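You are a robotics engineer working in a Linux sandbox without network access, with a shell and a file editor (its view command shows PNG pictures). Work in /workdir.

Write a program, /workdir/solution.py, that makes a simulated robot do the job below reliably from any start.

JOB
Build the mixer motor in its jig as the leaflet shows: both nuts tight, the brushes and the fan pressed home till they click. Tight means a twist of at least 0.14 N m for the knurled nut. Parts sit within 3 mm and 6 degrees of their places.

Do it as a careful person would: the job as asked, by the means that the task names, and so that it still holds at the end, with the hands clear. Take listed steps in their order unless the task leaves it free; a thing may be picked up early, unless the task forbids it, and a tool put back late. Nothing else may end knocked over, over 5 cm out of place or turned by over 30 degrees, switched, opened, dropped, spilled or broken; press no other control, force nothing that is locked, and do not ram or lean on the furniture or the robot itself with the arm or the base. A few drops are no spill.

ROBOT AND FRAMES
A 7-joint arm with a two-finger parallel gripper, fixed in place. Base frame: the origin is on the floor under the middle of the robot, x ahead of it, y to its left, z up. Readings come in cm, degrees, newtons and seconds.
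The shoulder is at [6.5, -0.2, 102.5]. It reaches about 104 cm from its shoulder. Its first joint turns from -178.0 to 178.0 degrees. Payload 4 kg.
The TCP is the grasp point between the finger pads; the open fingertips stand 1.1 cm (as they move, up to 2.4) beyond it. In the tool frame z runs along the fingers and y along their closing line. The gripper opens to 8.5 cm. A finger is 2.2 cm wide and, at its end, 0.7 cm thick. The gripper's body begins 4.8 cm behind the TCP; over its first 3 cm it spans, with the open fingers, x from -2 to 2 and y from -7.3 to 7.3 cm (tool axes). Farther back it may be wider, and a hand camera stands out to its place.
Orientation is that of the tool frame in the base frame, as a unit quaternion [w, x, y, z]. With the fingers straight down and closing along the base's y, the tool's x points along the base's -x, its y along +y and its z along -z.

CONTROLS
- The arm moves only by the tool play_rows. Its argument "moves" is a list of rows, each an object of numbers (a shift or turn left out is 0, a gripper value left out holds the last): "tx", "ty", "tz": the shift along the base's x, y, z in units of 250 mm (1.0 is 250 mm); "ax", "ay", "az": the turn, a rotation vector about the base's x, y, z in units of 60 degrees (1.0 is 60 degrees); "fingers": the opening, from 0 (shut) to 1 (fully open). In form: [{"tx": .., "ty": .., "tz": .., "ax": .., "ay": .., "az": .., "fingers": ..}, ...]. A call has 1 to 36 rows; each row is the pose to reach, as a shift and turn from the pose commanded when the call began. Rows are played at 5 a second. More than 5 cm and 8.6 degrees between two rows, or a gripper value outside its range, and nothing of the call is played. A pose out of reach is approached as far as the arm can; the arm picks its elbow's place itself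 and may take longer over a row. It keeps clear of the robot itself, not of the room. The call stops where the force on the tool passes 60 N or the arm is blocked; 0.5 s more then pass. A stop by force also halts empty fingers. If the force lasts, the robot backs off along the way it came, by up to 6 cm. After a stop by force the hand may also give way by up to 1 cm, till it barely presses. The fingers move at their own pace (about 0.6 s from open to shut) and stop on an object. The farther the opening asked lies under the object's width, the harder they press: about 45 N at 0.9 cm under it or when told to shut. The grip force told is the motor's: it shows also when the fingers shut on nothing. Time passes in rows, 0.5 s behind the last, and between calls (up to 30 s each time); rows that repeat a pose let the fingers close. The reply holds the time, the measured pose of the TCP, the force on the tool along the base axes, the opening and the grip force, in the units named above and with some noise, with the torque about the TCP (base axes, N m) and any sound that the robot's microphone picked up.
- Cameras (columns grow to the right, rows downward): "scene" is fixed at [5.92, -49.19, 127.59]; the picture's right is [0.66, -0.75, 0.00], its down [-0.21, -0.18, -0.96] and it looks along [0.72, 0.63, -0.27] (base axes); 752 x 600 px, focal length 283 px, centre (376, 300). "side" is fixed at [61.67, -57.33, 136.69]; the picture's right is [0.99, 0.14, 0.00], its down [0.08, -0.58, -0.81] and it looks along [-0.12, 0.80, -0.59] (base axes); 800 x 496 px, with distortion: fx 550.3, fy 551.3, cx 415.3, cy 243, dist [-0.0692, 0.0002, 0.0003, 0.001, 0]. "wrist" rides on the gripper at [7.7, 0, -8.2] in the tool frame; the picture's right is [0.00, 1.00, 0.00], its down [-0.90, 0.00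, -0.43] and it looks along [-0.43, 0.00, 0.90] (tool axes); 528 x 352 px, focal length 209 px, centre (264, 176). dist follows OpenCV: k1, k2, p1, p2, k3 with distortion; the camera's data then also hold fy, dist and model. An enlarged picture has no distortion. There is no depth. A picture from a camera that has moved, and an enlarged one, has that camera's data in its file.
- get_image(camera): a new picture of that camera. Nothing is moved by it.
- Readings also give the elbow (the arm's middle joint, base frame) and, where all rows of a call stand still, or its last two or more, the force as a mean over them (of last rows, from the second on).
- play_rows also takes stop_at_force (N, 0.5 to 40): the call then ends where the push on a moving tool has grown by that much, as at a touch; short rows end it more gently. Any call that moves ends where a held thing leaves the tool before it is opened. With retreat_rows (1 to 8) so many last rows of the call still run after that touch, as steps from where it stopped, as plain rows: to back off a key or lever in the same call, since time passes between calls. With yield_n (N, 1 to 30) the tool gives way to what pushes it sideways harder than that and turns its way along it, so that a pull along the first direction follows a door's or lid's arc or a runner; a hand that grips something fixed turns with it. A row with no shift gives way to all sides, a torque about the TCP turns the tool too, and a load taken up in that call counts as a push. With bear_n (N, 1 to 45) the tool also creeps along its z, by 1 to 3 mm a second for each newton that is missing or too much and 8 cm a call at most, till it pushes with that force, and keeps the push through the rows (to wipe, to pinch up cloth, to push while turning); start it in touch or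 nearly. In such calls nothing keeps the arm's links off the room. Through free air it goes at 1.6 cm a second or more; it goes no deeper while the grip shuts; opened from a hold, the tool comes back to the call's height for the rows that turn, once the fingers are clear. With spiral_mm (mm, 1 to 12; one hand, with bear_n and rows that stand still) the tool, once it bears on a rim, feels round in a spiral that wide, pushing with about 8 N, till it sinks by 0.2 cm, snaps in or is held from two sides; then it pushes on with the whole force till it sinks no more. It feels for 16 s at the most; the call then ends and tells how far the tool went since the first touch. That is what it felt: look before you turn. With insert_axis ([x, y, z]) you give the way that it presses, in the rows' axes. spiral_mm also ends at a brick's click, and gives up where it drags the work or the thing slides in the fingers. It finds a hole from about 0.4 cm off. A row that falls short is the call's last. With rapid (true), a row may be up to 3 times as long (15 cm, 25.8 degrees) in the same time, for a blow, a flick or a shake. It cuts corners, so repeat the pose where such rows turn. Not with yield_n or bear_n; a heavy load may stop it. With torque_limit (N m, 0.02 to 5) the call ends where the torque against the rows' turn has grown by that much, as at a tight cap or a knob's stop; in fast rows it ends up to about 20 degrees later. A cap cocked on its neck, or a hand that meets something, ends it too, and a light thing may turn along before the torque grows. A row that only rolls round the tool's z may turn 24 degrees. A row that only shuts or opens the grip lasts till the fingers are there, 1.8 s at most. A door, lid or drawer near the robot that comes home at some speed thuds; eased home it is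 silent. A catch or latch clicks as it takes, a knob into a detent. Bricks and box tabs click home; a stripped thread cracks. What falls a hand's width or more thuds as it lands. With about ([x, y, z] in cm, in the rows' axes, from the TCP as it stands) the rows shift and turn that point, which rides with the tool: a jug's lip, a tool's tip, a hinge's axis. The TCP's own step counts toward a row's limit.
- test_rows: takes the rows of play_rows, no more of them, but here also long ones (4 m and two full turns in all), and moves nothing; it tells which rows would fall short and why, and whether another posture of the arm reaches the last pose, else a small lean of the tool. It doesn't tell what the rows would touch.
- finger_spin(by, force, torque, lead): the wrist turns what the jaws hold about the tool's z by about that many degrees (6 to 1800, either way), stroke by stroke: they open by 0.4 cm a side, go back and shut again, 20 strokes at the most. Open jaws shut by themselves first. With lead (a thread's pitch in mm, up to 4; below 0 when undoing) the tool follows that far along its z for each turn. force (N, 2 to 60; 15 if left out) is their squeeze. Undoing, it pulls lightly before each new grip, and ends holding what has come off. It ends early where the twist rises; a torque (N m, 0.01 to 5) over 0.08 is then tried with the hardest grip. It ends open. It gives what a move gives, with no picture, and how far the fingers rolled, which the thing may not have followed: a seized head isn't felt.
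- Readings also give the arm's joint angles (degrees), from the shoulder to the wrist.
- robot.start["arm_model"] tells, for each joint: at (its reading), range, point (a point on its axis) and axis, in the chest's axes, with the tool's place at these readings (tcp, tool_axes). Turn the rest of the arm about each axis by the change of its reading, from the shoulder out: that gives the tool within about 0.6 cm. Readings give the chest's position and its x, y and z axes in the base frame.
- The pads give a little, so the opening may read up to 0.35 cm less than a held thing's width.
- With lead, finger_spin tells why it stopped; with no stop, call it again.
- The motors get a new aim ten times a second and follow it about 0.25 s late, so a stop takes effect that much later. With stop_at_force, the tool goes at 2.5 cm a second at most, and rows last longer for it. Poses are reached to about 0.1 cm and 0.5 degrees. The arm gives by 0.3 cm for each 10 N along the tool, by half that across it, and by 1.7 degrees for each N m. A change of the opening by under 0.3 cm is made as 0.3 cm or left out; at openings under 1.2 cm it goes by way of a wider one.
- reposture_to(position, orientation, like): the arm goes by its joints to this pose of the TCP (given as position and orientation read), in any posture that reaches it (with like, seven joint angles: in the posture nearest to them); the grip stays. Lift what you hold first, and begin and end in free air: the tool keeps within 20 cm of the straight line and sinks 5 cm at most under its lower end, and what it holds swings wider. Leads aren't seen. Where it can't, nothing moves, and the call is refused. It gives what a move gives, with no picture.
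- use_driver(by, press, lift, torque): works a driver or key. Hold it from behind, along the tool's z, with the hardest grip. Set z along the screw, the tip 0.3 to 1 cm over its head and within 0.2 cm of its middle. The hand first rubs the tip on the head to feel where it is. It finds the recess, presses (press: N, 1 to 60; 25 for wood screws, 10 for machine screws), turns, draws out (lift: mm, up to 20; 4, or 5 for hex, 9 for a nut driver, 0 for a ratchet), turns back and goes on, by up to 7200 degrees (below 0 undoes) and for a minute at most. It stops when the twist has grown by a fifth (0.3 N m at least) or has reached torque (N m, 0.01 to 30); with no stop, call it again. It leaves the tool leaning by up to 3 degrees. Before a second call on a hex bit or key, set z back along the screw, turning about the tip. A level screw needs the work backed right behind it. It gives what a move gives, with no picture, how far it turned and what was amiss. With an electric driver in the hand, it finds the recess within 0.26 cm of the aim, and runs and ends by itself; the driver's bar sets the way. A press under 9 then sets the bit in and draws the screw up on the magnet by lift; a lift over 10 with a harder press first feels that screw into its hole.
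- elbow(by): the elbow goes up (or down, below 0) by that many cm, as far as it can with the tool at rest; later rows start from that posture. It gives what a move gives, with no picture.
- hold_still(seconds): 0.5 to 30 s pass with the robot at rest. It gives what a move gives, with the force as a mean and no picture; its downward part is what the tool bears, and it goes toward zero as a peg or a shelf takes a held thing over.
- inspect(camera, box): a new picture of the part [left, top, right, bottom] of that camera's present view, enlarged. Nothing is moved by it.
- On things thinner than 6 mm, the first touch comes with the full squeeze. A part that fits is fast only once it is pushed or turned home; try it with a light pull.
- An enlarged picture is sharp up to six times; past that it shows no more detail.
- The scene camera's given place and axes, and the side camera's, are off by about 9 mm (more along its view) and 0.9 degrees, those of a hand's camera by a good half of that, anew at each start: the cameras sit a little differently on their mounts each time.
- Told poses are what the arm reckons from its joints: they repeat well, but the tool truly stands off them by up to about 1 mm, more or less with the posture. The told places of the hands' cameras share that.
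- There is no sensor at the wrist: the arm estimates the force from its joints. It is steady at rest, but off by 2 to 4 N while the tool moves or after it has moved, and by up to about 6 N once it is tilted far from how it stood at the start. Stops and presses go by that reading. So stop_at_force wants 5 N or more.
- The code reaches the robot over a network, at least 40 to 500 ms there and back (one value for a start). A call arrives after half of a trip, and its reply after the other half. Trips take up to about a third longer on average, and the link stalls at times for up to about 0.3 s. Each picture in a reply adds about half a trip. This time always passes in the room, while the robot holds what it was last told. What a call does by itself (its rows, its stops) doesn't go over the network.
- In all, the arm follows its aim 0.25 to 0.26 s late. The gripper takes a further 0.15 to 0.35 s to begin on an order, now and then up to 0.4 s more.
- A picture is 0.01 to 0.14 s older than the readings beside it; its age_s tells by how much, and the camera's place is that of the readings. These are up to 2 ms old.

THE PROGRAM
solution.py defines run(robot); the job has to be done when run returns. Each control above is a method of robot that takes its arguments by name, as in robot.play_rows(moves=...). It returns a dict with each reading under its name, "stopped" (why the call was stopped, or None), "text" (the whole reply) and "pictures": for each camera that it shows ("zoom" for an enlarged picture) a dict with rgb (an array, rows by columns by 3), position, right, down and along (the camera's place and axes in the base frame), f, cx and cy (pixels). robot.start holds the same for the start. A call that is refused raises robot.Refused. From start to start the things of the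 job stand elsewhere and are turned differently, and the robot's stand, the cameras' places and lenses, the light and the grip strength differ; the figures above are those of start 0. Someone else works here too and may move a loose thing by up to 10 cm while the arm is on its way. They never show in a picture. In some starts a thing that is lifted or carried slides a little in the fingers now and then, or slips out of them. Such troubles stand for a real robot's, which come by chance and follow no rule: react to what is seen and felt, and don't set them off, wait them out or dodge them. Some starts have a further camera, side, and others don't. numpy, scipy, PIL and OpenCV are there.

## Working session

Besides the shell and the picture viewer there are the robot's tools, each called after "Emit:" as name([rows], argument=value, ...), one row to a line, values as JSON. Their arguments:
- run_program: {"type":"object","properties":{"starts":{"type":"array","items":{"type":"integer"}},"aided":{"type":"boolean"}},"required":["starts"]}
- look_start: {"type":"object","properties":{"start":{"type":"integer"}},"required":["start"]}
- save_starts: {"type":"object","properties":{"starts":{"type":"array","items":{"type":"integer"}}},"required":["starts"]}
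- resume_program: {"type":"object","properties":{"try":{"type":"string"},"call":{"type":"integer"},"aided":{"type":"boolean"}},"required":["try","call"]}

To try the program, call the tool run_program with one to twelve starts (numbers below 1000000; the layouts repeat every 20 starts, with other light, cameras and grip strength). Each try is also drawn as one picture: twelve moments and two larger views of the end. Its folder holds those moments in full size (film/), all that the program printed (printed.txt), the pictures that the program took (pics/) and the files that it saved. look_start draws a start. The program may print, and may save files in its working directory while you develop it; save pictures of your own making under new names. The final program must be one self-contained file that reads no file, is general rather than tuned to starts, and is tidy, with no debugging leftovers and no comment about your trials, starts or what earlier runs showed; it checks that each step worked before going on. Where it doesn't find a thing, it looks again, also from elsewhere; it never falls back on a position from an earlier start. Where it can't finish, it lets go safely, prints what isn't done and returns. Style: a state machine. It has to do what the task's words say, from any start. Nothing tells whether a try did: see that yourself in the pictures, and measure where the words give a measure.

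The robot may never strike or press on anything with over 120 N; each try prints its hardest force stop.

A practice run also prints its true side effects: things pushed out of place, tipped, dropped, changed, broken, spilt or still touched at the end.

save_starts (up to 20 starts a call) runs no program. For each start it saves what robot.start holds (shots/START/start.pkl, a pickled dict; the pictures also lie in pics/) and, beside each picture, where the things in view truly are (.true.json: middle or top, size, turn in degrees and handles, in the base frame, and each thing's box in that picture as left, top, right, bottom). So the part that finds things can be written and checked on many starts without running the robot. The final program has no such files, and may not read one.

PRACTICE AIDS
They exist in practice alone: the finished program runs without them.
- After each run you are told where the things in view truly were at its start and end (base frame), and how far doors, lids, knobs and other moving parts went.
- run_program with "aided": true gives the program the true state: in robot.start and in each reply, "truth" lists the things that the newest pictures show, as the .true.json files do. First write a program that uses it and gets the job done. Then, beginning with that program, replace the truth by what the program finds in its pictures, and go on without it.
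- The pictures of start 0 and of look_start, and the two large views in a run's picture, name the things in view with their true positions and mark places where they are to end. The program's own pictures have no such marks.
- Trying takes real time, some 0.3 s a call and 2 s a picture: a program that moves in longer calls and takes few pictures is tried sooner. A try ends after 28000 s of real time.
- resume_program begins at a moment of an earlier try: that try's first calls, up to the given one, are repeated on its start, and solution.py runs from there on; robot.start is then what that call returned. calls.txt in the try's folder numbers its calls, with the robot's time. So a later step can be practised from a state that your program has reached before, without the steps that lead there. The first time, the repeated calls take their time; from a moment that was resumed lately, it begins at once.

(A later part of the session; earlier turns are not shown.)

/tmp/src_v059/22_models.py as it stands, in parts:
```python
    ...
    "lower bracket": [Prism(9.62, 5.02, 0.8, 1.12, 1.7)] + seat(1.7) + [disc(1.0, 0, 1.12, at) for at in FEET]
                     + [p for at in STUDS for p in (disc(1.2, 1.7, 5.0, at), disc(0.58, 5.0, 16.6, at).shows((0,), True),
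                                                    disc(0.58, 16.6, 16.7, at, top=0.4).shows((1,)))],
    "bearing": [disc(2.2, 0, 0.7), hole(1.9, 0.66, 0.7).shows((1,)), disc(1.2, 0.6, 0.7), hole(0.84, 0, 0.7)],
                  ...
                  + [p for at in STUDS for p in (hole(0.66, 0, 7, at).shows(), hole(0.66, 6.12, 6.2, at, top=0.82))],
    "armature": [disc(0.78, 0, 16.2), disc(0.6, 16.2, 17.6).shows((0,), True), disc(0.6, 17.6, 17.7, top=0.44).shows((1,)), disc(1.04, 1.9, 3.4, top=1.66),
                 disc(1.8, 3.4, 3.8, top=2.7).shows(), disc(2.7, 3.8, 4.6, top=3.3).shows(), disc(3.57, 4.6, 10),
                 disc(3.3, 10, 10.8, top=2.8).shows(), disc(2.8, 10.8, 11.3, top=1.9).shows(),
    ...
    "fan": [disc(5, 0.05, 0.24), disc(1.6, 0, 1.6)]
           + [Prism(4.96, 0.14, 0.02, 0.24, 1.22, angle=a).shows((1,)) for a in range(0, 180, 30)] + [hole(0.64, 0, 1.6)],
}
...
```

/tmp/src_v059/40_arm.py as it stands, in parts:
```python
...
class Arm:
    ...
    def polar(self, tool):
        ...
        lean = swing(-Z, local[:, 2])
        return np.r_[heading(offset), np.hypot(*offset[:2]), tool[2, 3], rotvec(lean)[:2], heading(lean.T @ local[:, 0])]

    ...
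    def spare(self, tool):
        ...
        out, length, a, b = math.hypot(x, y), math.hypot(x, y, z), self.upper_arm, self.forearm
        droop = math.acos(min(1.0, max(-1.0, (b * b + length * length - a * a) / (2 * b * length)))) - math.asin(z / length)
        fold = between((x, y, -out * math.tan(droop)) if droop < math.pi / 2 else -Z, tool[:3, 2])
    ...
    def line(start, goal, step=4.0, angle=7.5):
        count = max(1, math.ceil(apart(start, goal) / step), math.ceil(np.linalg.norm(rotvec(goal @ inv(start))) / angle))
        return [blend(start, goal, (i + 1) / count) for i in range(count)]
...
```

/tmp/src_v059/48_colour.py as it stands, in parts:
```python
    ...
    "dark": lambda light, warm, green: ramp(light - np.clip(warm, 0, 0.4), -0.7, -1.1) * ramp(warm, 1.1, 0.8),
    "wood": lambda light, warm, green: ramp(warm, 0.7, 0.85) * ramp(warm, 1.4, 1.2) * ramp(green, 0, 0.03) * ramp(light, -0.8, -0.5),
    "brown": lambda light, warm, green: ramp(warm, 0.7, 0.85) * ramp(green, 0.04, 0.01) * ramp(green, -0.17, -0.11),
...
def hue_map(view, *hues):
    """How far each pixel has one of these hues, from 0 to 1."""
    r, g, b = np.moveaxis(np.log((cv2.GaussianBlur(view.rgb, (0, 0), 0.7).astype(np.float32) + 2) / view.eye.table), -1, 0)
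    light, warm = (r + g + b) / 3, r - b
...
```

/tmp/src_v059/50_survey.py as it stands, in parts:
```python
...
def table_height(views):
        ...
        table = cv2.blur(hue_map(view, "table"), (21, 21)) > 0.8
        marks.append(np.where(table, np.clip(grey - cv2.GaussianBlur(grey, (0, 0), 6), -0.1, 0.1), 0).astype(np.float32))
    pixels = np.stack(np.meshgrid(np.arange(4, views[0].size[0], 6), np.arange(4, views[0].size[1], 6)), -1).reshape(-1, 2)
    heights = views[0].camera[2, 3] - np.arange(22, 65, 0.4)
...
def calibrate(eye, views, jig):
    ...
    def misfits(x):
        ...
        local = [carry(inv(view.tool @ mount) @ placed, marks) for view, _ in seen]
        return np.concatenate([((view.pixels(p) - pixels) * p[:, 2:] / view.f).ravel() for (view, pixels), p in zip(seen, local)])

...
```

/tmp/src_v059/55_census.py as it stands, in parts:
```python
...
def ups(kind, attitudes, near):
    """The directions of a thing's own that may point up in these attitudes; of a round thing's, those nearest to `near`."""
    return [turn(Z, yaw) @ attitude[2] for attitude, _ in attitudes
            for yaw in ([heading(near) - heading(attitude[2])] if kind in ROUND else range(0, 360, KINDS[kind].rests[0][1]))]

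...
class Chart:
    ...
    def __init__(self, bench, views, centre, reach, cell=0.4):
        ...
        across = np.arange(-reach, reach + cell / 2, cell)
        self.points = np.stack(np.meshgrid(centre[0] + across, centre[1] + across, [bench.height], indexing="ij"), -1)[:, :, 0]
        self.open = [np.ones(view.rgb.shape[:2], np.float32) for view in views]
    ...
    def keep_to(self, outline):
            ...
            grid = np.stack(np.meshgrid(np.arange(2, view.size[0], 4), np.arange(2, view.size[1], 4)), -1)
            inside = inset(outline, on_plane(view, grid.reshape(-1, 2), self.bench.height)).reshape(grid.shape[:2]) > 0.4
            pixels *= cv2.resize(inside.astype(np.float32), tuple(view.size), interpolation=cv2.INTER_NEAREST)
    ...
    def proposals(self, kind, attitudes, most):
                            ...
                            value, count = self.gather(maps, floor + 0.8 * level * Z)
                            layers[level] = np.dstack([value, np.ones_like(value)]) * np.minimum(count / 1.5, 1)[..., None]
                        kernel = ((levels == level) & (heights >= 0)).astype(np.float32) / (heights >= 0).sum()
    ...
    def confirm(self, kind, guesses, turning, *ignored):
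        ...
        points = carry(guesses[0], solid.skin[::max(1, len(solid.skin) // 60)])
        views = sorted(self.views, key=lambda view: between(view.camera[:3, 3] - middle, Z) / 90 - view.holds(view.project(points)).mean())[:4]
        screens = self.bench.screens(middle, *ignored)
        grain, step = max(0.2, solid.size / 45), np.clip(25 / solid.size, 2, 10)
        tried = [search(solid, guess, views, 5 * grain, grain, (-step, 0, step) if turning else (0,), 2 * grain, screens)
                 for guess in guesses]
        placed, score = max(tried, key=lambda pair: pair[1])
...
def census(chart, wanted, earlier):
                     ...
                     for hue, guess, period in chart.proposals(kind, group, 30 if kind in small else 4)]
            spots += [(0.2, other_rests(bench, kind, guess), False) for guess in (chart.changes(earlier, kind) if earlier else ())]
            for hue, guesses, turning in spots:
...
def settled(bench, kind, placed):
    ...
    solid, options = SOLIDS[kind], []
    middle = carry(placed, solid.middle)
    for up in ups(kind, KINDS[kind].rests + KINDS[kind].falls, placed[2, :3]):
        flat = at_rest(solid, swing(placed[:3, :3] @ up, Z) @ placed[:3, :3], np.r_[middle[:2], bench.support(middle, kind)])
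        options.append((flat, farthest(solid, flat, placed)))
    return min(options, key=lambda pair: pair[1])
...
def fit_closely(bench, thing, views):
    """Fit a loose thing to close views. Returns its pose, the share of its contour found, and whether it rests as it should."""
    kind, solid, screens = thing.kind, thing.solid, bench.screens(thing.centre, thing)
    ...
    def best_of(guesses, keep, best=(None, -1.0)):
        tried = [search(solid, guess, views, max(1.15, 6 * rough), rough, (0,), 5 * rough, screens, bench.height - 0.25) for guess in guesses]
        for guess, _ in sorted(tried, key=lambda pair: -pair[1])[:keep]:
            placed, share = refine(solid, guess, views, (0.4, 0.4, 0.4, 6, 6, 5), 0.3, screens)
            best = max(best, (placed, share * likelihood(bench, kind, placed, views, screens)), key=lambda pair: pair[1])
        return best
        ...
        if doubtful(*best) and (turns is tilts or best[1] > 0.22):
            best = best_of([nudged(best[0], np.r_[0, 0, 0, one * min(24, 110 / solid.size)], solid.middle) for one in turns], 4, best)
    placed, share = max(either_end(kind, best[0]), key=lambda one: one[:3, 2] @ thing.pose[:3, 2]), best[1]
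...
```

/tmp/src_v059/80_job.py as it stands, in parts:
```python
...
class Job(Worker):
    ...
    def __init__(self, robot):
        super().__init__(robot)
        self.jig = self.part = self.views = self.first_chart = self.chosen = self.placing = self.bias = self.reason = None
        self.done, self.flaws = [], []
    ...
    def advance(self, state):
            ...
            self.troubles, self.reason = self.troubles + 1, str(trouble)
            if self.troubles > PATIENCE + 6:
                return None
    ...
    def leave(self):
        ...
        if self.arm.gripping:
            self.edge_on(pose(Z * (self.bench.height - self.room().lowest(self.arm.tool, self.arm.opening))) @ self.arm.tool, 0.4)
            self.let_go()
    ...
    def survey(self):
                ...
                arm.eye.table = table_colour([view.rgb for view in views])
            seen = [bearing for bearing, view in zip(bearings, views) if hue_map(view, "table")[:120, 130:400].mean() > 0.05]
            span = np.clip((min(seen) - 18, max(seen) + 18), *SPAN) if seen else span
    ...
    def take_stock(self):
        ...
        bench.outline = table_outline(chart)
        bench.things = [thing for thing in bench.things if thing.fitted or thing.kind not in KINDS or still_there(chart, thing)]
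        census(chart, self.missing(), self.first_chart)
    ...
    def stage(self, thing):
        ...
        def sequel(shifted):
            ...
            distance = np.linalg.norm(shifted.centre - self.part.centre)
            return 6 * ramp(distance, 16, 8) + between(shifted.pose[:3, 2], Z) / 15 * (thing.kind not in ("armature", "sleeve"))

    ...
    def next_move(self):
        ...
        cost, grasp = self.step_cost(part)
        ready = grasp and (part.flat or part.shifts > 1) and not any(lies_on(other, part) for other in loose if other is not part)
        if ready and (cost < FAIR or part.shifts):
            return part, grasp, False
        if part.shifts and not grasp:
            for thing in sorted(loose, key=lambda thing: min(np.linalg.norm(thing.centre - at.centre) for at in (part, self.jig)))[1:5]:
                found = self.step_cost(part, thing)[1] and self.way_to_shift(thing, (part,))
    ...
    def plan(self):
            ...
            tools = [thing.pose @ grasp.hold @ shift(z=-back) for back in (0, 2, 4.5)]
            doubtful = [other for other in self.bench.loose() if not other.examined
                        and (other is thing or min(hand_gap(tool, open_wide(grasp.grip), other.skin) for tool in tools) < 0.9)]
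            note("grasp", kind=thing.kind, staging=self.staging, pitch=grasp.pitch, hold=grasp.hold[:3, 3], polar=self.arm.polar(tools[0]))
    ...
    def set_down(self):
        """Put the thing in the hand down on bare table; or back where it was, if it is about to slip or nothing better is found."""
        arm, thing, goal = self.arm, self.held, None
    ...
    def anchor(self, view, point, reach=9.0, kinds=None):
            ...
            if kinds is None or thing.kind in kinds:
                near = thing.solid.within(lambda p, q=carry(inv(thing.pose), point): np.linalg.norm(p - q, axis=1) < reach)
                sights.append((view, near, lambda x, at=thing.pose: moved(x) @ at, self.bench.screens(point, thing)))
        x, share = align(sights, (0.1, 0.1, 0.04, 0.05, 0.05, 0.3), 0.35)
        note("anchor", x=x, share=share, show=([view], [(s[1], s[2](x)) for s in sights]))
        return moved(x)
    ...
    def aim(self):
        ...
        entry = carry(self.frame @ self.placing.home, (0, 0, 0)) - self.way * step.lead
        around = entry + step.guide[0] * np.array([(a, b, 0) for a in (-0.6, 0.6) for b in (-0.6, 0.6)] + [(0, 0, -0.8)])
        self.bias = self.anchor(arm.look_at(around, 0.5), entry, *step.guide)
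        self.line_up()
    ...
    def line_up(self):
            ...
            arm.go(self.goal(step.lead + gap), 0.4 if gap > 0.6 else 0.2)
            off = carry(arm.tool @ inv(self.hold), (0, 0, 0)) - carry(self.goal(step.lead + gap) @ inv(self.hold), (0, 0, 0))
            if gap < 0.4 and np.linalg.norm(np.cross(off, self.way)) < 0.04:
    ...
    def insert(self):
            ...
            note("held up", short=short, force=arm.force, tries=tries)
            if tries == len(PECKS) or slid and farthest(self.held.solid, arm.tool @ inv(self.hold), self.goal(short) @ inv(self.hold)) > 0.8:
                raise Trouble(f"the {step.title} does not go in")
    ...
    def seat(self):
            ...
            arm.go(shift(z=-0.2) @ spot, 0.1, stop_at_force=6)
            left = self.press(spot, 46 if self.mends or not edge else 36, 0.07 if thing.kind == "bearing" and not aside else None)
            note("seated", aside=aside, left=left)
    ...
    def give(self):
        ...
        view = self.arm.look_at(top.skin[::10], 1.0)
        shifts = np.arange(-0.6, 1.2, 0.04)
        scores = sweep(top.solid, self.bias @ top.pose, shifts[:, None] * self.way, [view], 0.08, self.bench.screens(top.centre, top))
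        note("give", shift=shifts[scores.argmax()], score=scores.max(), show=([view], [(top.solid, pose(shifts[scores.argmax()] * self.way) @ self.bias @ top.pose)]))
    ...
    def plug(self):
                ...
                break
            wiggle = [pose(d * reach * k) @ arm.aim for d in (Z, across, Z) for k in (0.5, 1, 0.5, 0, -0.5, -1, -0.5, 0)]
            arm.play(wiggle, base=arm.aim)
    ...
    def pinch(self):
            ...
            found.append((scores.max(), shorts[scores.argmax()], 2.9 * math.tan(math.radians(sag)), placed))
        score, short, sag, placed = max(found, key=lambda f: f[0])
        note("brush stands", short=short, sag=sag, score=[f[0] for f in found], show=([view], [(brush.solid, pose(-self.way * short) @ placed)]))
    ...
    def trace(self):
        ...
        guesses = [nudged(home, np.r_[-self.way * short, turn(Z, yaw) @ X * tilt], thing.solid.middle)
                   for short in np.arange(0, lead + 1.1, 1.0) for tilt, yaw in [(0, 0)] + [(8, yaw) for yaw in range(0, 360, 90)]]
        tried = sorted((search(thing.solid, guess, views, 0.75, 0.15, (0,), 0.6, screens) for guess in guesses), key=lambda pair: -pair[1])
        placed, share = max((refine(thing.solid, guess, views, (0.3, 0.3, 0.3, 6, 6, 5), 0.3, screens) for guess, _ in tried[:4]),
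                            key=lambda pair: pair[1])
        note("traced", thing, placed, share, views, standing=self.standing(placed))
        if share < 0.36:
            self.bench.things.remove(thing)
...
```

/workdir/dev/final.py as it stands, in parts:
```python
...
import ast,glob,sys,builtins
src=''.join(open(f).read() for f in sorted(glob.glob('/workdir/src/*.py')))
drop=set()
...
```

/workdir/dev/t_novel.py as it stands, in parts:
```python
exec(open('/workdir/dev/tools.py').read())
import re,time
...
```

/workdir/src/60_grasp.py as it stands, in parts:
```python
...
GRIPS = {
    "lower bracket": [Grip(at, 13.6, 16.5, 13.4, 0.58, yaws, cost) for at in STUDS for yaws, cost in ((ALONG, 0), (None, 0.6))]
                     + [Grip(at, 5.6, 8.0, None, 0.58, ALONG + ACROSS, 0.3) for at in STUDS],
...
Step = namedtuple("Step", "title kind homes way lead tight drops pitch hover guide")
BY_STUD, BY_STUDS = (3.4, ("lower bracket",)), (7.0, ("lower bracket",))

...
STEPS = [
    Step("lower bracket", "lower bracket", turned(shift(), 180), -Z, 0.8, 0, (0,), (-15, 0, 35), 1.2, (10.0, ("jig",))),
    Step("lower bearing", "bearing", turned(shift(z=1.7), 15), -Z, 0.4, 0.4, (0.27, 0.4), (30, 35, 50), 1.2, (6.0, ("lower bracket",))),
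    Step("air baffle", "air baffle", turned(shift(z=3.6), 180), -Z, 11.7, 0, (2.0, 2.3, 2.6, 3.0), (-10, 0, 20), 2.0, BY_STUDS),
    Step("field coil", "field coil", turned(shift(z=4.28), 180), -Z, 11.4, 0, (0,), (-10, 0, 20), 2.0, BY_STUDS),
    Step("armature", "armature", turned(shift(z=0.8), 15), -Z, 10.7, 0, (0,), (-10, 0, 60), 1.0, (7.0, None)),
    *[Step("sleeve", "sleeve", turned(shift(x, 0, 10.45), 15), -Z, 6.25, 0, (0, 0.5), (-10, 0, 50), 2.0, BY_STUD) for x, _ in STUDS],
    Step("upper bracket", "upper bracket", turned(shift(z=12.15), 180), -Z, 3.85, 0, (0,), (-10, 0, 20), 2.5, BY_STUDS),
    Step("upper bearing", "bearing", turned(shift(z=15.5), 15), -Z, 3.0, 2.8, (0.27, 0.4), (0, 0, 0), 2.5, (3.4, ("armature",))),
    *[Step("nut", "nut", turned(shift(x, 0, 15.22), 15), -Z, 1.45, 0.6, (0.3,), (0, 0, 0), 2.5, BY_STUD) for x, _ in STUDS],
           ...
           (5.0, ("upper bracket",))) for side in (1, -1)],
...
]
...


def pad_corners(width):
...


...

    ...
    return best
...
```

```bash
cd /workdir && cat > /tmp/wrap.py <<'E'
import sys; sys.path.insert(0,'/workdir/dev')
from sub import sub
def brk(f,*marks):
    f='/workdir/src/'+f; L=open(f).read().split('\n')
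    for m in marks:
        hits=[i for i,l in enumerate(L) if len(l)>120 and m in l and '  note(' not in l]
        assert len(hits)==1,(f,m,hits)
        l=L[hits[0]]; k=l.index(m); st=[]; q=False
        for j,c in enumerate(l[:k]):
            if c=='"': q=not q
            elif q: continue
            elif c in '([{': st.append(j+1)
            elif c in ')]}' and st: st.pop()
        ind=st[-1] if st else len(l)-len(l.lstrip())
        L[hits[0]:hits[0]+1]=[l[:k].rstrip(),' '*ind+l[k:]]
    open(f,'w').write('\n'.join(L))
def S(f,*p): sub('/workdir/src/'+f,*p)
S('22_models.py',
('''(disc(1.2, 1.7, 5.0, at), disc(0.58, 5.0, 16.6, at).shows((0,), True),''','''(disc(1.2, 1.7, 5.0, at),
                                                    disc(0.58, 5.0, 16.6, at).shows((0,), True),'''),
(''' disc(0.6, 17.6, 17.7, top=0.44).shows((1,)), disc(1.04''','''
                 disc(0.6, 17.6, 17.7, top=0.44).shows((1,)), disc(1.04'''))
brk('22_models.py','+ [hole(0.64')
S('40_arm.py',
('''        return np.r_[heading(offset), np.hypot(*offset[:2]), tool[2, 3], rotvec(lean)[:2], heading(lean.T @ local[:, 0])]''',
'''        roll = heading(lean.T @ local[:, 0])
        return np.r_[heading(offset), np.hypot(*offset[:2]), tool[2, 3], rotvec(lean)[:2], roll]'''),
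('''        droop = math.acos(min(1.0, max(-1.0, (b * b + length * length - a * a) / (2 * b * length)))) - math.asin(z / length)''',
'''        cosine = (b * b + length * length - a * a) / (2 * b * length)
        droop = math.acos(min(1.0, max(-1.0, cosine))) - math.asin(z / length)'''),
('''        count = max(1, math.ceil(apart(start, goal) / step), math.ceil(np.linalg.norm(rotvec(goal @ inv(start))) / angle))''',
'''        rows = max(apart(start, goal) / step, np.linalg.norm(rotvec(goal @ inv(start))) / angle)
        count = max(1, math.ceil(rows))'''))
S('48_colour.py',
('''ramp(warm, 0.7, 0.85) * ramp(warm, 1.4, 1.2) * ramp(green, 0, 0.03) * ramp(light, -0.8, -0.5),''',
'''(ramp(warm, 0.7, 0.85) * ramp(warm, 1.4, 1.2)
                                        * ramp(green, 0, 0.03) * ramp(light, -0.8, -0.5)),'''),
('''    r, g, b = np.moveaxis(np.log((cv2.GaussianBlur(view.rgb, (0, 0), 0.7).astype(np.float32) + 2) / view.eye.table), -1, 0)''',
'''    rgb = cv2.GaussianBlur(view.rgb, (0, 0), 0.7).astype(np.float32) + 2
    r, g, b = np.moveaxis(np.log(rgb / view.eye.table), -1, 0)'''))
S('50_survey.py',
('''        marks.append(np.where(table, np.clip(grey - cv2.GaussianBlur(grey, (0, 0), 6), -0.1, 0.1), 0).astype(np.float32))
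    pixels = np.stack(np.meshgrid(np.arange(4, views[0].size[0], 6), np.arange(4, views[0].size[1], 6)), -1).reshape(-1, 2)''',
'''        detail = np.clip(grey - cv2.GaussianBlur(grey, (0, 0), 6), -0.1, 0.1)
        marks.append(np.where(table, detail, 0).astype(np.float32))
    pixels = np.stack(np.meshgrid(*(np.arange(4, size, 6) for size in views[0].size)), -1).reshape(-1, 2)'''))
brk('50_survey.py','for (view, pixels), p in zip')
S('55_census.py',
('''    """The directions of a thing's own that may point up in these attitudes; of a round thing's, those nearest to `near`."""
    return [turn(Z, yaw) @ attitude[2] for attitude, _ in attitudes
            for yaw in ([heading(near) - heading(attitude[2])] if kind in ROUND else range(0, 360, KINDS[kind].rests[0][1]))]''',
'''    """A thing's own directions that may point up in these attitudes; of a round thing, those nearest to `near`."""
    alike = range(0, 360, KINDS[kind].rests[0][1] or 360)
    return [turn(Z, yaw) @ attitude[2] for attitude, _ in attitudes
            for yaw in ([heading(near) - heading(attitude[2])] if kind in ROUND else alike)]'''),
('''        self.points = np.stack(np.meshgrid(centre[0] + across, centre[1] + across, [bench.height], indexing="ij"), -1)[:, :, 0]''',
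'''        grid = np.meshgrid(centre[0] + across, centre[1] + across, [bench.height], indexing="ij")
        self.points = np.stack(grid, -1)[:, :, 0]'''),
('''            inside = inset(outline, on_plane(view, grid.reshape(-1, 2), self.bench.height)).reshape(grid.shape[:2]) > 0.4''',
'''            points = on_plane(view, grid.reshape(-1, 2), self.bench.height)
            inside = inset(outline, points).reshape(grid.shape[:2]) > 0.4'''),
('''                            layers[level] = np.dstack([value, np.ones_like(value)]) * np.minimum(count / 1.5, 1)[..., None]''',
'''                            seen = np.minimum(count / 1.5, 1)
                            layers[level] = np.dstack([value * seen, seen])'''),
('''        views = sorted(self.views, key=lambda view: between(view.camera[:3, 3] - middle, Z) / 90 - view.holds(view.project(points)).mean())[:4]''',
'''        views = sorted(self.views, key=lambda view: (between(view.camera[:3, 3] - middle, Z) / 90
                                                     - view.holds(view.project(points)).mean()))[:4]'''),
('''        tried = [search(solid, guess, views, 5 * grain, grain, (-step, 0, step) if turning else (0,), 2 * grain, screens)
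                 for guess in guesses]''',
'''        yaws = (-step, 0, step) if turning else (0,)
        tried = [search(solid, guess, views, 5 * grain, grain, yaws, 2 * grain, screens) for guess in guesses]'''),
('''            spots += [(0.2, other_rests(bench, kind, guess), False) for guess in (chart.changes(earlier, kind) if earlier else ())]''',
'''            if earlier:
                spots += [(0.2, other_rests(bench, kind, guess), False) for guess in chart.changes(earlier, kind)]'''),
('''    """Fit a loose thing to close views. Returns its pose, the share of its contour found, and whether it rests as it should."""''',
'''    """Fit a loose thing to close views. Returns its pose, the share of its contour found, and if it rests well."""'''),
('''        tried = [search(solid, guess, views, max(1.15, 6 * rough), rough, (0,), 5 * rough, screens, bench.height - 0.25) for guess in guesses]''',
'''        reach, floor = max(1.15, 6 * rough), bench.height - 0.25
        tried = [search(solid, guess, views, reach, rough, (0,), 5 * rough, screens, floor) for guess in guesses]'''),
('''            best = max(best, (placed, share * likelihood(bench, kind, placed, views, screens)), key=lambda pair: pair[1])''',
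'''            share *= likelihood(bench, kind, placed, views, screens)
            best = max(best, (placed, share), key=lambda pair: pair[1])'''),
('''            best = best_of([nudged(best[0], np.r_[0, 0, 0, one * min(24, 110 / solid.size)], solid.middle) for one in turns], 4, best)''',
'''            guesses = [nudged(best[0], np.r_[0, 0, 0, one * min(24, 110 / solid.size)], solid.middle) for one in turns]
            best = best_of(guesses, 4, best)'''))
S('60_grasp.py',
('''    Step("lower bracket", "lower bracket", turned(shift(), 180), -Z, 0.8, 0, (0,), (-15, 0, 35), 1.2, (10.0, ("jig",))),
    Step("lower bearing", "bearing", turned(shift(z=1.7), 15), -Z, 0.4, 0.4, (0.27, 0.4), (30, 35, 50), 1.2, (6.0, ("lower bracket",))),
    Step("air baffle", "air baffle", turned(shift(z=3.6), 180), -Z, 11.7, 0, (2.0, 2.3, 2.6, 3.0), (-10, 0, 20), 2.0, BY_STUDS),
    Step("field coil", "field coil", turned(shift(z=4.28), 180), -Z, 11.4, 0, (0,), (-10, 0, 20), 2.0, BY_STUDS),
    Step("armature", "armature", turned(shift(z=0.8), 15), -Z, 10.7, 0, (0,), (-10, 0, 60), 1.0, (7.0, None)),
    *[Step("sleeve", "sleeve", turned(shift(x, 0, 10.45), 15), -Z, 6.25, 0, (0, 0.5), (-10, 0, 50), 2.0, BY_STUD) for x, _ in STUDS],
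    Step("upper bracket", "upper bracket", turned(shift(z=12.15), 180), -Z, 3.85, 0, (0,), (-10, 0, 20), 2.5, BY_STUDS),
    Step("upper bearing", "bearing", turned(shift(z=15.5), 15), -Z, 3.0, 2.8, (0.27, 0.4), (0, 0, 0), 2.5, (3.4, ("armature",))),
    *[Step("nut", "nut", turned(shift(x, 0, 15.22), 15), -Z, 1.45, 0.6, (0.3,), (0, 0, 0), 2.5, BY_STUD) for x, _ in STUDS],
    *[Step("brush", "brush", [shift(0, 3.2 * side, 12.3) @ spin(Z, -90 * side)], -side * Y, 1.7, 0.8, (0.8,), (0, 0, 0), 1.0,
           (5.0, ("upper bracket",))) for side in (1, -1)],
    Step("fan", "fan", turned(shift(z=17.0), 30), -Z, 1.5, 1.2, (0,), (0, 0, 0), 5.0, (3.4, ("armature",))),
''','''    Step("lower bracket", "lower bracket", turned(shift(), 180), -Z,
         lead=0.8, tight=0, drops=(0,), pitch=(-15, 0, 35), hover=1.2, guide=(10.0, ("jig",))),
    Step("lower bearing", "bearing", turned(shift(z=1.7), 15), -Z,
         lead=0.4, tight=0.4, drops=(0.27, 0.4), pitch=(30, 35, 50), hover=1.2, guide=(6.0, ("lower bracket",))),
    Step("air baffle", "air baffle", turned(shift(z=3.6), 180), -Z,
         lead=11.7, tight=0, drops=(2.0, 2.3, 2.6, 3.0), pitch=(-10, 0, 20), hover=2.0, guide=BY_STUDS),
    Step("field coil", "field coil", turned(shift(z=4.28), 180), -Z,
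         lead=11.4, tight=0, drops=(0,), pitch=(-10, 0, 20), hover=2.0, guide=BY_STUDS),
    Step("armature", "armature", turned(shift(z=0.8), 15), -Z,
         lead=10.7, tight=0, drops=(0,), pitch=(-10, 0, 60), hover=1.0, guide=(7.0, None)),
    *[Step("sleeve", "sleeve", turned(shift(x, 0, 10.45), 15), -Z,
           lead=6.25, tight=0, drops=(0, 0.5), pitch=(-10, 0, 50), hover=2.0, guide=BY_STUD) for x, _ in STUDS],
    Step("upper bracket", "upper bracket", turned(shift(z=12.15), 180), -Z,
         lead=3.85, tight=0, drops=(0,), pitch=(-10, 0, 20), hover=2.5, guide=BY_STUDS),
    Step("upper bearing", "bearing", turned(shift(z=15.5), 15), -Z,
         lead=3.0, tight=2.8, drops=(0.27, 0.4), pitch=(0, 0, 0), hover=2.5, guide=BY_SHAFT),
    *[Step("nut", "nut", turned(shift(x, 0, 15.22), 15), -Z,
           lead=1.45, tight=0.6, drops=(0.3,), pitch=(0, 0, 0), hover=2.5, guide=BY_STUD) for x, _ in STUDS],
    *[Step("brush", "brush", [shift(0, 3.2 * side, 12.3) @ spin(Z, -90 * side)], -side * Y,
           lead=1.7, tight=0.8, drops=(0.8,), pitch=(0, 0, 0), hover=1.0, guide=(5.0, ("upper bracket",)))
      for side in (1, -1)],
    Step("fan", "fan", turned(shift(z=17.0), 30), -Z,
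         lead=1.5, tight=1.2, drops=(0,), pitch=(0, 0, 0), hover=5.0, guide=BY_SHAFT),
'''),
('''BY_STUD, BY_STUDS = (3.4, ("lower bracket",)), (7.0, ("lower bracket",))''','''BY_STUD, BY_STUDS, BY_SHAFT = (3.4, ("lower bracket",)), (7.0, ("lower bracket",)), (3.4, ("armature",))'''),
('''                        off_centre = abs(local[inside, 0].mean())
                        yield grip.cost + 1.5 * (1 - inside.mean()) + 0.2 * off_centre + 2 * abs(rotation[:, 1] @ up), Grasp(hold, grip, pitch)''',
'''                        cost = grip.cost + 1.5 * (1 - inside.mean()) + 0.2 * abs(local[inside, 0].mean())
                        yield cost + 2 * abs(rotation[:, 1] @ up), Grasp(hold, grip, pitch)'''),
('''            if cost + 0.5 * (drop - step.drops[0]) < best.cost:
''','''            total = cost + 0.5 * (drop - step.drops[0])
            if total < best.cost:
'''),
('''                best = min(best, Placing(cost + 0.5 * (drop - step.drops[0]) + tightness(gap, 0.08), homes[index], drop), key=lambda p: p.cost)''',
'''                best = min(best, Placing(total + tightness(gap, 0.08), homes[index], drop), key=lambda p: p.cost)'''),
('''    return best_grasp(arm, room, thing, [(cost + abs(grasp.pitch - best) / 25, grasp) for cost, grasp in candidates], place_cost)''',
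'''    candidates = [(cost + abs(grasp.pitch - best) / 25, grasp) for cost, grasp in candidates]
    return best_grasp(arm, room, thing, candidates, place_cost)'''))
brk('60_grasp.py','for at in STUDS for yaws','for home in homes]','if apart(tried')
S('62_staging.py',
('''        self.taken = cKDTree(np.vstack([other.skin for other in bench.things + bench.mirages if other is not thing])[:, :2])''',
'''        others = [other for other in bench.things + bench.mirages if other is not thing]
        self.taken = cKDTree(np.vstack([other.skin[:, :2] for other in others]))'''),
('''            if clear[i] > 0.8 and edge[i] > 2 and len(spots) < 6 and all(math.dist(points[i], p[:2]) > 6 for _, p in spots):''',
'''            alone = all(math.dist(points[i], spot[:2]) > 6 for _, spot in spots)
            if alone and clear[i] > 0.8 and edge[i] > 2 and len(spots) < 6:'''),
('''        yaw = heading(placed[:, 2]) if lying else 0 if self.thing.kind in (*ROUND, "fan") else heading(placed[:, 0])''',
'''        yaw = heading(placed[:, 2]) if lying else 0 if self.thing.kind in (*ROUND, "fan") else heading(placed[:, 0])'''),
('''        """How the thing, held so, might be put down. A flat one that is held from below may be left to topple upright."""''',
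'''        """How the thing, held so, might be put down. A flat one, held from below, may be left to topple upright."""'''),
('''                if self.taken.query(footprint[:, :2])[0].min() < 0.8 or inset(self.bench.outline, footprint).min() < 1.5:
                    continue
                cost += strain(arm, tool @ shift(z=-4.5)) + 2 * tightness(self.room.hand_gap(tool, min(width + 0.8, FULL_OPEN), 1.0), 0.5)''',
'''                clear, edge = self.taken.query(footprint[:, :2])[0].min(), inset(self.bench.outline, footprint).min()
                if clear < 0.8 or edge < 1.5:
                    continue
                gap = self.room.hand_gap(tool, min(width + 0.8, FULL_OPEN), 1.0)
                cost += strain(arm, tool @ shift(z=-4.5)) + 2 * tightness(gap, 0.5)'''),
('''        return best_grasp(self.arm, self.room, thing, [(cost + unease(grasp), grasp) for cost, grasp in candidates], place_cost)''',
'''        candidates = [(cost + unease(grasp), grasp) for cost, grasp in candidates]
        return best_grasp(self.arm, self.room, thing, candidates, place_cost)'''))
S('70_hand.py',
('''        return nudged(guess, np.r_[x[:3], rotvec(turn(axes[:, 1], x[3]) @ turn(guess[:3, 2], x[4]) @ turn(axes[:, 0], x[5]))], pivot)''',
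'''        rotation = turn(axes[:, 1], x[3]) @ turn(guess[:3, 2], x[4]) @ turn(axes[:, 0], x[5])
        return nudged(guess, np.r_[x[:3], rotvec(rotation)], pivot)'''),
('''                cost += extra / 10 + strain(arm, tool) + apart(tool, arm.tool) / 60 + abs(arm.polar(tool)[5] - roll) / 250''',
'''                cost += extra / 10 + strain(arm, tool)
                cost += apart(tool, arm.tool) / 60 + abs(arm.polar(tool)[5] - roll) / 250'''),
('''                hidden = np.zeros(len(points[::8]), bool)
                for solid, at in screens:
                    hidden |= solid.hides(carry(inv(at), points[::8] + 0.1 * Z), carry(inv(at) @ tool, arm.eye.mount[:3, 3]))''',
'''                hidden, eye = np.zeros(len(points[::8]), bool), carry(tool, arm.eye.mount[:3, 3])
                for solid, at in screens:
                    hidden |= solid.hides(carry(inv(at), points[::8] + 0.1 * Z), carry(inv(at), eye))'''),
('''            spread = (0.03, 0.03, 0.3 if thing.solid.size > 3 else 0.02 + 0.28 * ramp(between(sight, Z), 15, 32), 2.0)''',
'''            spread = (0.03, 0.03, 0.3 if thing.solid.size > 3 else 0.02 + 0.28 * ramp(between(sight, Z), 15, 32), 2.0)'''),
('''        """See how the thing lies in the fingers, and record that if it has moved by `least`. Returns whether it has slid."""''',
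'''        """See how the thing lies in the fingers; record that if it has moved by `least`. Returns whether it slid."""'''),
('''        self.unsure = share < 0.3 or swung or math.dist(carry(inv(self.hold), pinch), carry(inv(self.grasp.hold), pinch)) > 1.0''',
'''        crept = math.dist(carry(inv(self.hold), pinch), carry(inv(self.grasp.hold), pinch))
        self.unsure = share < 0.3 or swung or crept > 1.0'''))
S('80_job.py',
('''        self.jig = self.part = self.views = self.first_chart = self.chosen = self.placing = self.bias = self.reason = None''',
'''        self.jig = self.views = self.first_chart = self.reason = None
        self.part = self.chosen = self.placing = self.bias = None'''),
('''            self.edge_on(pose(Z * (self.bench.height - self.room().lowest(self.arm.tool, self.arm.opening))) @ self.arm.tool, 0.4)''',
'''            height = self.room().lowest(self.arm.tool, self.arm.opening) - self.bench.height
            self.edge_on(shift(z=-height) @ self.arm.tool, 0.4)'''),
('''        if self.troubles > PATIENCE + 6:''','''        if self.troubles > PATIENCE + 6:'''),
('''            return 6 * ramp(distance, 16, 8) + between(shifted.pose[:3, 2], Z) / 15 * (thing.kind not in ("armature", "sleeve"))''',
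'''            tilt = 0 if thing.kind in ("armature", "sleeve") else between(shifted.pose[:3, 2], Z)
            return 6 * ramp(distance, 16, 8) + tilt / 15'''),
('''        ready = grasp and (part.flat or part.shifts > 1) and not any(lies_on(other, part) for other in loose if other is not part)
        if ready and (cost < FAIR or part.shifts):''',
'''        covered = any(lies_on(other, part) for other in loose if other is not part)
        if grasp and not covered and (part.flat or part.shifts > 1) and (cost < FAIR or part.shifts):'''),
('''            for thing in sorted(loose, key=lambda thing: min(np.linalg.norm(thing.centre - at.centre) for at in (part, self.jig)))[1:5]:''',
'''            loose.sort(key=lambda thing: min(np.linalg.norm(thing.centre - at.centre) for at in (part, self.jig)))
            for thing in loose[1:5]:'''),
('''            doubtful = [other for other in self.bench.loose() if not other.examined
                        and (other is thing or min(hand_gap(tool, open_wide(grasp.grip), other.skin) for tool in tools) < 0.9)]''',
'''            opening = open_wide(grasp.grip)
            doubtful = [other for other in self.bench.loose() if not other.examined
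                        and (other is thing or min(hand_gap(tool, opening, other.skin) for tool in tools) < 0.9)]'''),
('''        """Put the thing in the hand down on bare table; or back where it was, if it is about to slip or nothing better is found."""''',
'''        """Put the held thing down on bare table; or back where it was, if it is slipping or no place is found."""'''),
('''        x, share = align(sights, (0.1, 0.1, 0.04, 0.05, 0.05, 0.3), 0.35)
        note("anchor", x=x, share=share,''','''        x, _ = align(sights, (0.1, 0.1, 0.04, 0.05, 0.05, 0.3), 0.35)
        note("anchor", x=x, share=_,'''),
('''                near = thing.solid.within(lambda p, q=carry(inv(thing.pose), point): np.linalg.norm(p - q, axis=1) < reach)''',
'''                local = carry(inv(thing.pose), point)
                near = thing.solid.within(lambda p, q=local: np.linalg.norm(p - q, axis=1) < reach)'''),
('''        around = entry + step.guide[0] * np.array([(a, b, 0) for a in (-0.6, 0.6) for b in (-0.6, 0.6)] + [(0, 0, -0.8)])
        self.bias = self.anchor(arm.look_at(around, 0.5), entry, *step.guide)''',
'''        around = np.array([(a, b, 0) for a in (-0.6, 0.6) for b in (-0.6, 0.6)] + [(0, 0, -0.8)])
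        self.bias = self.anchor(arm.look_at(entry + step.guide[0] * around, 0.5), entry, *step.guide)'''),
('''            off = carry(arm.tool @ inv(self.hold), (0, 0, 0)) - carry(self.goal(step.lead + gap) @ inv(self.hold), (0, 0, 0))''',
'''            off = ((arm.tool - self.goal(step.lead + gap)) @ inv(self.hold))[:3, 3]'''),
('''            if tries == len(PECKS) or slid and farthest(self.held.solid, arm.tool @ inv(self.hold), self.goal(short) @ inv(self.hold)) > 0.8:''',
'''            astray = farthest(self.held.solid, arm.tool @ inv(self.hold), self.goal(short) @ inv(self.hold))
            if tries == len(PECKS) or slid and astray > 0.8:'''),
('''            left = self.press(spot, 46 if self.mends or not edge else 36, 0.07 if thing.kind == "bearing" and not aside else None)''',
'''            slack = 0.07 if thing.kind == "bearing" and not aside else None
            left = self.press(spot, 46 if self.mends or not edge else 36, slack)'''),
('''        shifts = np.arange(-0.6, 1.2, 0.04)
        scores = sweep(top.solid, self.bias @ top.pose, shifts[:, None] * self.way, [view], 0.08, self.bench.screens(top.centre, top))''',
'''        shifts, screens = np.arange(-0.6, 1.2, 0.04), self.bench.screens(top.centre, top)
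        scores = sweep(top.solid, self.bias @ top.pose, shifts[:, None] * self.way, [view], 0.08, screens)'''),
('''        score, short, sag, placed = max(found''','''        _, short, sag, placed = max(found'''),
('''                   for short in np.arange(0, lead + 1.1, 1.0) for tilt, yaw in [(0, 0)] + [(8, yaw) for yaw in range(0, 360, 90)]]
        tried = sorted((search(thing.solid, guess, views, 0.75, 0.15, (0,), 0.6, screens) for guess in guesses), key=lambda pair: -pair[1])
        placed, share = max((refine(thing.solid, guess, views, (0.3, 0.3, 0.3, 6, 6, 5), 0.3, screens) for guess, _ in tried[:4]),
                            key=lambda pair: pair[1])''',
'''                   for short in np.arange(0, lead + 1.1, 1.0)
                   for tilt, yaw in [(0, 0)] + [(8, yaw) for yaw in range(0, 360, 90)]]
        tried = [search(thing.solid, guess, views, 0.75, 0.15, (0,), 0.6, screens) for guess in guesses]
        fits = [refine(thing.solid, guess, views, (0.3, 0.3, 0.3, 6, 6, 5), 0.3, screens)
                for guess, _ in sorted(tried, key=lambda pair: -pair[1])[:4]]
        placed, share = max(fits, key=lambda pair: pair[1])'''))
brk('80_job.py','if hue_map(view, "table")[:120','if thing.fitted or thing.kind not in KINDS','for d in (Z, across, Z)')
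E
python /tmp/wrap.py && python dev/final.py /tmp/final_after.py && grep -n '.\{121,\}' /tmp/final_after.py
```

```text
unused in keep_to {'pixels'}
2484 lines; longest 135 ; over 120: 4
1041:    "field coil": Kind(1, ("dark", "copper", "pale"), [(UPRIGHT, 180)], [(turn(X, 90) @ turn(Z, roll), 180) for roll in (0, 33, -33)]),
1303:        flat = at_rest(solid, swing(placed[:3, :3] @ up, Z) @ placed[:3, :3], np.r_[middle[:2], bench.support(middle, kind)])
2290:        """Press a bearing, or a fan that has not clicked, home with the fingertips; a cocked bearing also at its rim."""
2388:            return pose(Z * rise - self.way * (left + (width - opening) / 2)) @ bias @ tips @ shift(z=-tip_reach(opening))
```

```bash
cd /workdir && cat > /tmp/e1.py <<'E'
import sys; sys.path.insert(0,'/workdir/dev')
from sub import sub
def S(f,*p): sub('/workdir/src/'+f,*p)
S('55_census.py',
(''' [(turn(X, 90) @ turn(Z, roll), 180) for roll''','''
                       [(turn(X, 90) @ turn(Z, roll), 180) for roll'''),
('''    middle = carry(placed, solid.middle)
    for up in ups(kind, KINDS[kind].rests + KINDS[kind].falls, placed[2, :3]):
        flat = at_rest(solid, swing(placed[:3, :3] @ up, Z) @ placed[:3, :3], np.r_[middle[:2], bench.support(middle, kind)])''',
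'''    middle = carry(placed, solid.middle)
    foot = np.r_[middle[:2], bench.support(middle, kind)]
    for up in ups(kind, KINDS[kind].rests + KINDS[kind].falls, placed[2, :3]):
        flat = at_rest(solid, swing(placed[:3, :3] @ up, Z) @ placed[:3, :3], foot)'''))
S('80_job.py',
('''"""Press a bearing, or a fan that has not clicked, home with the fingertips; a cocked bearing also at its rim."""''',
'''"""Press a bearing, or a fan that has not clicked, home with the fingertips; a cocked bearing at its rim too."""'''),
('''            return pose(Z * rise - self.way * (left + (width - opening) / 2)) @ bias @ tips @ shift(z=-tip_reach(opening))''',
'''            offset = Z * rise - self.way * (left + (width - opening) / 2)
            return pose(offset) @ bias @ tips @ shift(z=-tip_reach(opening))'''))
E
python /tmp/e1.py; python dev/final.py /tmp/final_after.py; ./mk.sh
```

```text
unused in keep_to {'pixels'}
2487 lines; longest 120 ; over 120: 0
```

Emit:
run_program(starts=[311,312,313,314,315,316,317,318,319,302,305,307])

```text
start 311: the simulator could not run this start; take another

start 312: the simulator could not run this start; take another

start 313: the simulator could not run this start; take another

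start 314: the program ran to its end; ended at 2237 s after 1063 calls; force stops 0; side effects: none; picture: runs/060_start314/film.png
truly, at the start (base frame, cm): lower bracket middle [24.0, 75.3, 80.3], turned 118.0 degrees; sealed bearing middle [37.7, 37.7, 73.7], turned -45.0 degrees; mixer armature middle [31.7, 66.0, 73.8], turned -167.0 degrees; air baffle middle [2.8, 68.3, 72.8], turned -51.0 degrees; field coil middle [15.5, 58.4, 75.6], turned 47.0 degrees; upper bracket middle [46.0, 52.8, 73.7], turned 31.0 degrees; sealed bearing middle [41.9, 33.4, 73.7], turned -45.0 degrees; spacer sleeve middle [49.2, 60.3, 74.1], turned -53.0 degrees; spacer sleeve middle [17.7, 46.2, 74.1], turned -175.0 degrees; knurled nut middle [16.0, 50.3, 72.8], turned -50.0 degrees; carbon brush middle [47.6, 39.3, 72.7], turned -13.0 degrees; knurled nut middle [35.4, 53.7, 72.8], turned 157.0 degrees; carbon brush middle [53.2, 39.0, 72.7], turned -44.0 degrees; cooling fan middle [58.0, 23.7, 72.8], turned 4.0 degrees; parts board middle [39.5, 31.0, 73.0], turned -45.0 degrees
truly, at the end (base frame, cm): lower bracket middle [28.1, 49.4, 81.3], turned 135.0 degrees; sealed bearing middle [28.1, 49.4, 75.1], turned -21.0 degrees; mixer armature middle [28.1, 49.4, 82.6], turned 135.0 degrees; air baffle middle [28.1, 49.4, 77.5], turned -46.0 degrees; field coil middle [28.1, 49.4, 80.9], turned -46.0 degrees; upper bracket middle [28.1, 49.4, 86.9], turned 134.0 degrees; sealed bearing middle [28.1, 49.4, 88.9], turned -13.0 degrees; spacer sleeve middle [30.9, 46.6, 85.5], turned -2.0 degrees; spacer sleeve middle [25.4, 52.2, 85.5], turned -148.0 degrees; knurled nut middle [30.9, 46.6, 89.0], turned -26.0 degrees; carbon brush middle [25.8, 47.1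, 86.0], turned -46.0 degrees; knurled nut middle [25.4, 52.2, 89.0], turned 179.0 degrees; carbon brush middle [30.5, 51.7, 86.0], turned -46.0 degrees; cooling fan middle [28.1, 49.4, 90.9], turned 76.0 degrees; parts board middle [39.5, 31.0, 73.0], turned -45.0 degrees
done 14 None the part slipped out of the fingers

start 315: the simulator could not run this start; take another

start 316: the simulator could not run this start; take another

start 317: the simulator could not run this start; take another

start 318: the simulator could not run this start; take another

start 319: the simulator could not run this start; take another

start 302: the simulator could not run this start; take another

start 305: the simulator could not run this start; take another

start 307: the program ran to its end; ended at 2375 s after 1146 calls; force stops 0; side effects: mix brush1 on the floor; picture: runs/060_start307/film.png
truly, at the start (base frame, cm): lower bracket middle [4.7, 64.6, 80.3], turned -94.0 degrees; sealed bearing middle [47.7, 32.3, 73.7], turned -55.0 degrees; mixer armature middle [20.5, 44.4, 74.0], turned 89.0 degrees; air baffle middle [21.8, 37.9, 72.8], turned -51.0 degrees; field coil middle [33.0, 61.1, 75.6], turned -35.0 degrees; upper bracket middle [44.0, 51.4, 73.7], turned 61.0 degrees; sealed bearing middle [51.2, 27.4, 73.7], turned -55.0 degrees; spacer sleeve middle [41.5, 62.5, 74.1], turned -147.0 degrees; spacer sleeve middle [27.5, 53.6, 74.1], turned 175.0 degrees; knurled nut middle [66.8, 29.7, 72.8], turned -134.0 degrees; carbon brush middle [61.9, 38.6, 72.7], turned -67.0 degrees; knurled nut middle [54.0, 50.0, 72.8], turned 119.0 degrees; carbon brush middle [63.0, 19.9, 72.7], turned -54.0 degrees; cooling fan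 middle [40.5, 29.1, 73.9], turned -82.0 degrees; parts board middle [48.3, 25.4, 73.0], turned -55.0 degrees
truly, at the end (base frame, cm): lower bracket middle [35.2, 42.2, 81.3], turned 135.0 degrees; mixer armature middle [35.2, 42.3, 82.6], turned -135.0 degrees; air baffle middle [35.3, 42.2, 77.5], turned -45.0 degrees; field coil middle [35.3, 42.2, 80.9], turned -45.0 degrees; upper bracket middle [35.2, 42.3, 86.9], turned 135.0 degrees; sealed bearing middle [35.2, 42.3, 88.8], turned -56.0 degrees; spacer sleeve middle [32.5, 45.0, 85.5], turned -103.0 degrees; spacer sleeve middle [37.9, 39.5, 85.5], turned 91.0 degrees; knurled nut middle [32.5, 45.0, 89.0], turned -81.0 degrees; carbon brush middle [37.5, 44.6, 86.0], turned 135.0 degrees; knurled nut middle [38.0, 39.5, 89.0], turned 124.0 degrees; carbon brush middle [31.7, 29.2, 0.7], turned 117.0 degrees; cooling fan middle [40.5, 29.2, 73.9], turned -82.0 degrees
done 12 None no brush is to be found
```

```bash
cd /workdir; df -h . /tmp | cat; du -sh runs; free -g; ls -d runs/060*; for d in runs/060*; do echo $d $(ls $d | wc -l); tail -1 $d/log.txt 2>/dev/null; done
```

```text
Filesystem      Size  Used Avail Use% Mounted on
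/dev/vda        252G   25G   57G  31% /
/dev/vda        252G   25G   57G  31% /
23G	runs
               total        used        free      shared  buff/cache   available
Mem:               3           0           2           0           1           3
Swap:              0           0           0
runs/060_start302
runs/060_start305
runs/060_start307
runs/060_start311
runs/060_start312
runs/060_start313
runs/060_start314
runs/060_start315
runs/060_start316
runs/060_start317
runs/060_start318
runs/060_start319
runs/060_start302 7
[78] leaflet score=1.6837873
runs/060_start305 9
[84] == choose lower bracket t=2543
runs/060_start307 285
[1145] == leave brush t=5404
runs/060_start311 9
[78] == choose lower bracket t=2543
runs/060_start312 12
[86] == pick lower bracket t=2562
runs/060_start313 9
[79] == choose lower bracket t=2548
runs/060_start314 352
[1062] == leave fan t=5597
runs/060_start315 9
[81] == choose lower bracket t=224
runs/060_start316 9
[79] == choose lower bracket t=2541
runs/060_start317 9
[79] == choose lower bracket t=2536
runs/060_start318 9
[83] == choose lower bracket t=2550
runs/060_start319 9
[85] == choose lower bracket t=2546
```

```bash
cd /workdir && grep -n "TROUBLE\|LOST\|SLID\|HEARD" runs/060_start307/log.txt runs/060_start314/log.txt | cut -c1-260
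```

```text
runs/060_start307/log.txt:115:[219] TROUBLE in pick: the field coil is no longer there 
runs/060_start307/log.txt:119:[226] TROUBLE in choose: the field coil is not where it was seen 
runs/060_start307/log.txt:137:[299] SLID kind=field coil by=0.36 unsure=False
runs/060_start307/log.txt:138:[300] TROUBLE in aim: the field coil has slid in the fingers 
runs/060_start307/log.txt:142:[301] SLID kind=field coil by=0.29 unsure=False
runs/060_start307/log.txt:194:[375] SLID kind=armature by=0.37 unsure=False
runs/060_start307/log.txt:403:[651] HEARD ['heard: snap']
runs/060_start307/log.txt:422:[673] HEARD ['heard: thud']
runs/060_start307/log.txt:423:[673] LOST width=0.48 asked=0.40 at=[60.77 18.76 93.9 ] text=stopped in row 11: the held thing left the tool; the commanded pose is now the measured one heard=['thud']
runs/060_start307/log.txt:424:[673] TROUBLE in bring: the part slipped out of the fingers 
runs/060_start307/log.txt:426:[674] HEARD ['heard: thud, thud']
runs/060_start307/log.txt:432:[736] TROUBLE in choose: the brush is not where it was seen 
runs/060_start307/log.txt:442:[850] TROUBLE in choose: the brush is not where it was seen 
runs/060_start307/log.txt:460:[1088] TROUBLE in choose: the brush is not where it was seen 
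runs/060_start314/log.txt:120:[219] HEARD ['heard: thud']
runs/060_start314/log.txt:121:[219] LOST width=4.52 asked=4.50 at=[15.55 58.47 96.65] text=stopped in row 8: the held thing left the tool; the commanded pose is now the measured one heard=['thud']
runs/060_start314/log.txt:122:[219] TROUBLE in bring: the part slipped out of the fingers 
runs/060_start314/log.txt:150:[314] LOST width=4.00 asked=4.00 at=[19.7  60.41 79.52] text=stopped in row 6: the held thing left the tool; the commanded pose is now the measured one heard=['thud']
runs/060_start314/log.txt:151:[314] TROUBLE in pick: the part slipped out of the fingers 
runs/060_start314/log.txt:168:[382] LOST width=3.04 asked=4.00 at=[19.25 59.83 84.47] text=stopped in row 4: the held thing left the tool; the commanded pose is now the measured one heard=['thud']
runs/060_start314/log.txt:169:[382] TROUBLE in set_down: the part slipped out of the fingers 
runs/060_start314/log.txt:391:[720] LOST width=0.88 asked=0.90 at=[16.13 50.39 84.68] text=stopped in row 4: the held thing left the tool; the commanded pose is now the measured one heard=[]
runs/060_start314/log.txt:392:[720] TROUBLE in bring: the part slipped out of the fingers 
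runs/060_start314/log.txt:414:[796] SLID kind=nut by=0.18 unsure=False
runs/060_start314/log.txt:415:[797] TROUBLE in aim: the nut has slid in the fingers 
runs/060_start314/log.txt:465:[872] HEARD ['heard: snap']
runs/060_start314/log.txt:484:[893] HEARD ['heard: thud']
runs/060_start314/log.txt:485:[893] LOST width=0.40 asked=0.40 at=[52.35 37.99 87.78] text=stopped in row 6: the held thing left the tool; the commanded pose is now the measured one heard=['thud']
runs/060_start314/log.txt:486:[893] TROUBLE in bring: the part slipped out of the fingers 
runs/060_start314/log.txt:530:[1012] HEARD ['heard: snap']
runs/060_start314/log.txt:567:[1054] HEARD ['heard: snap']
```

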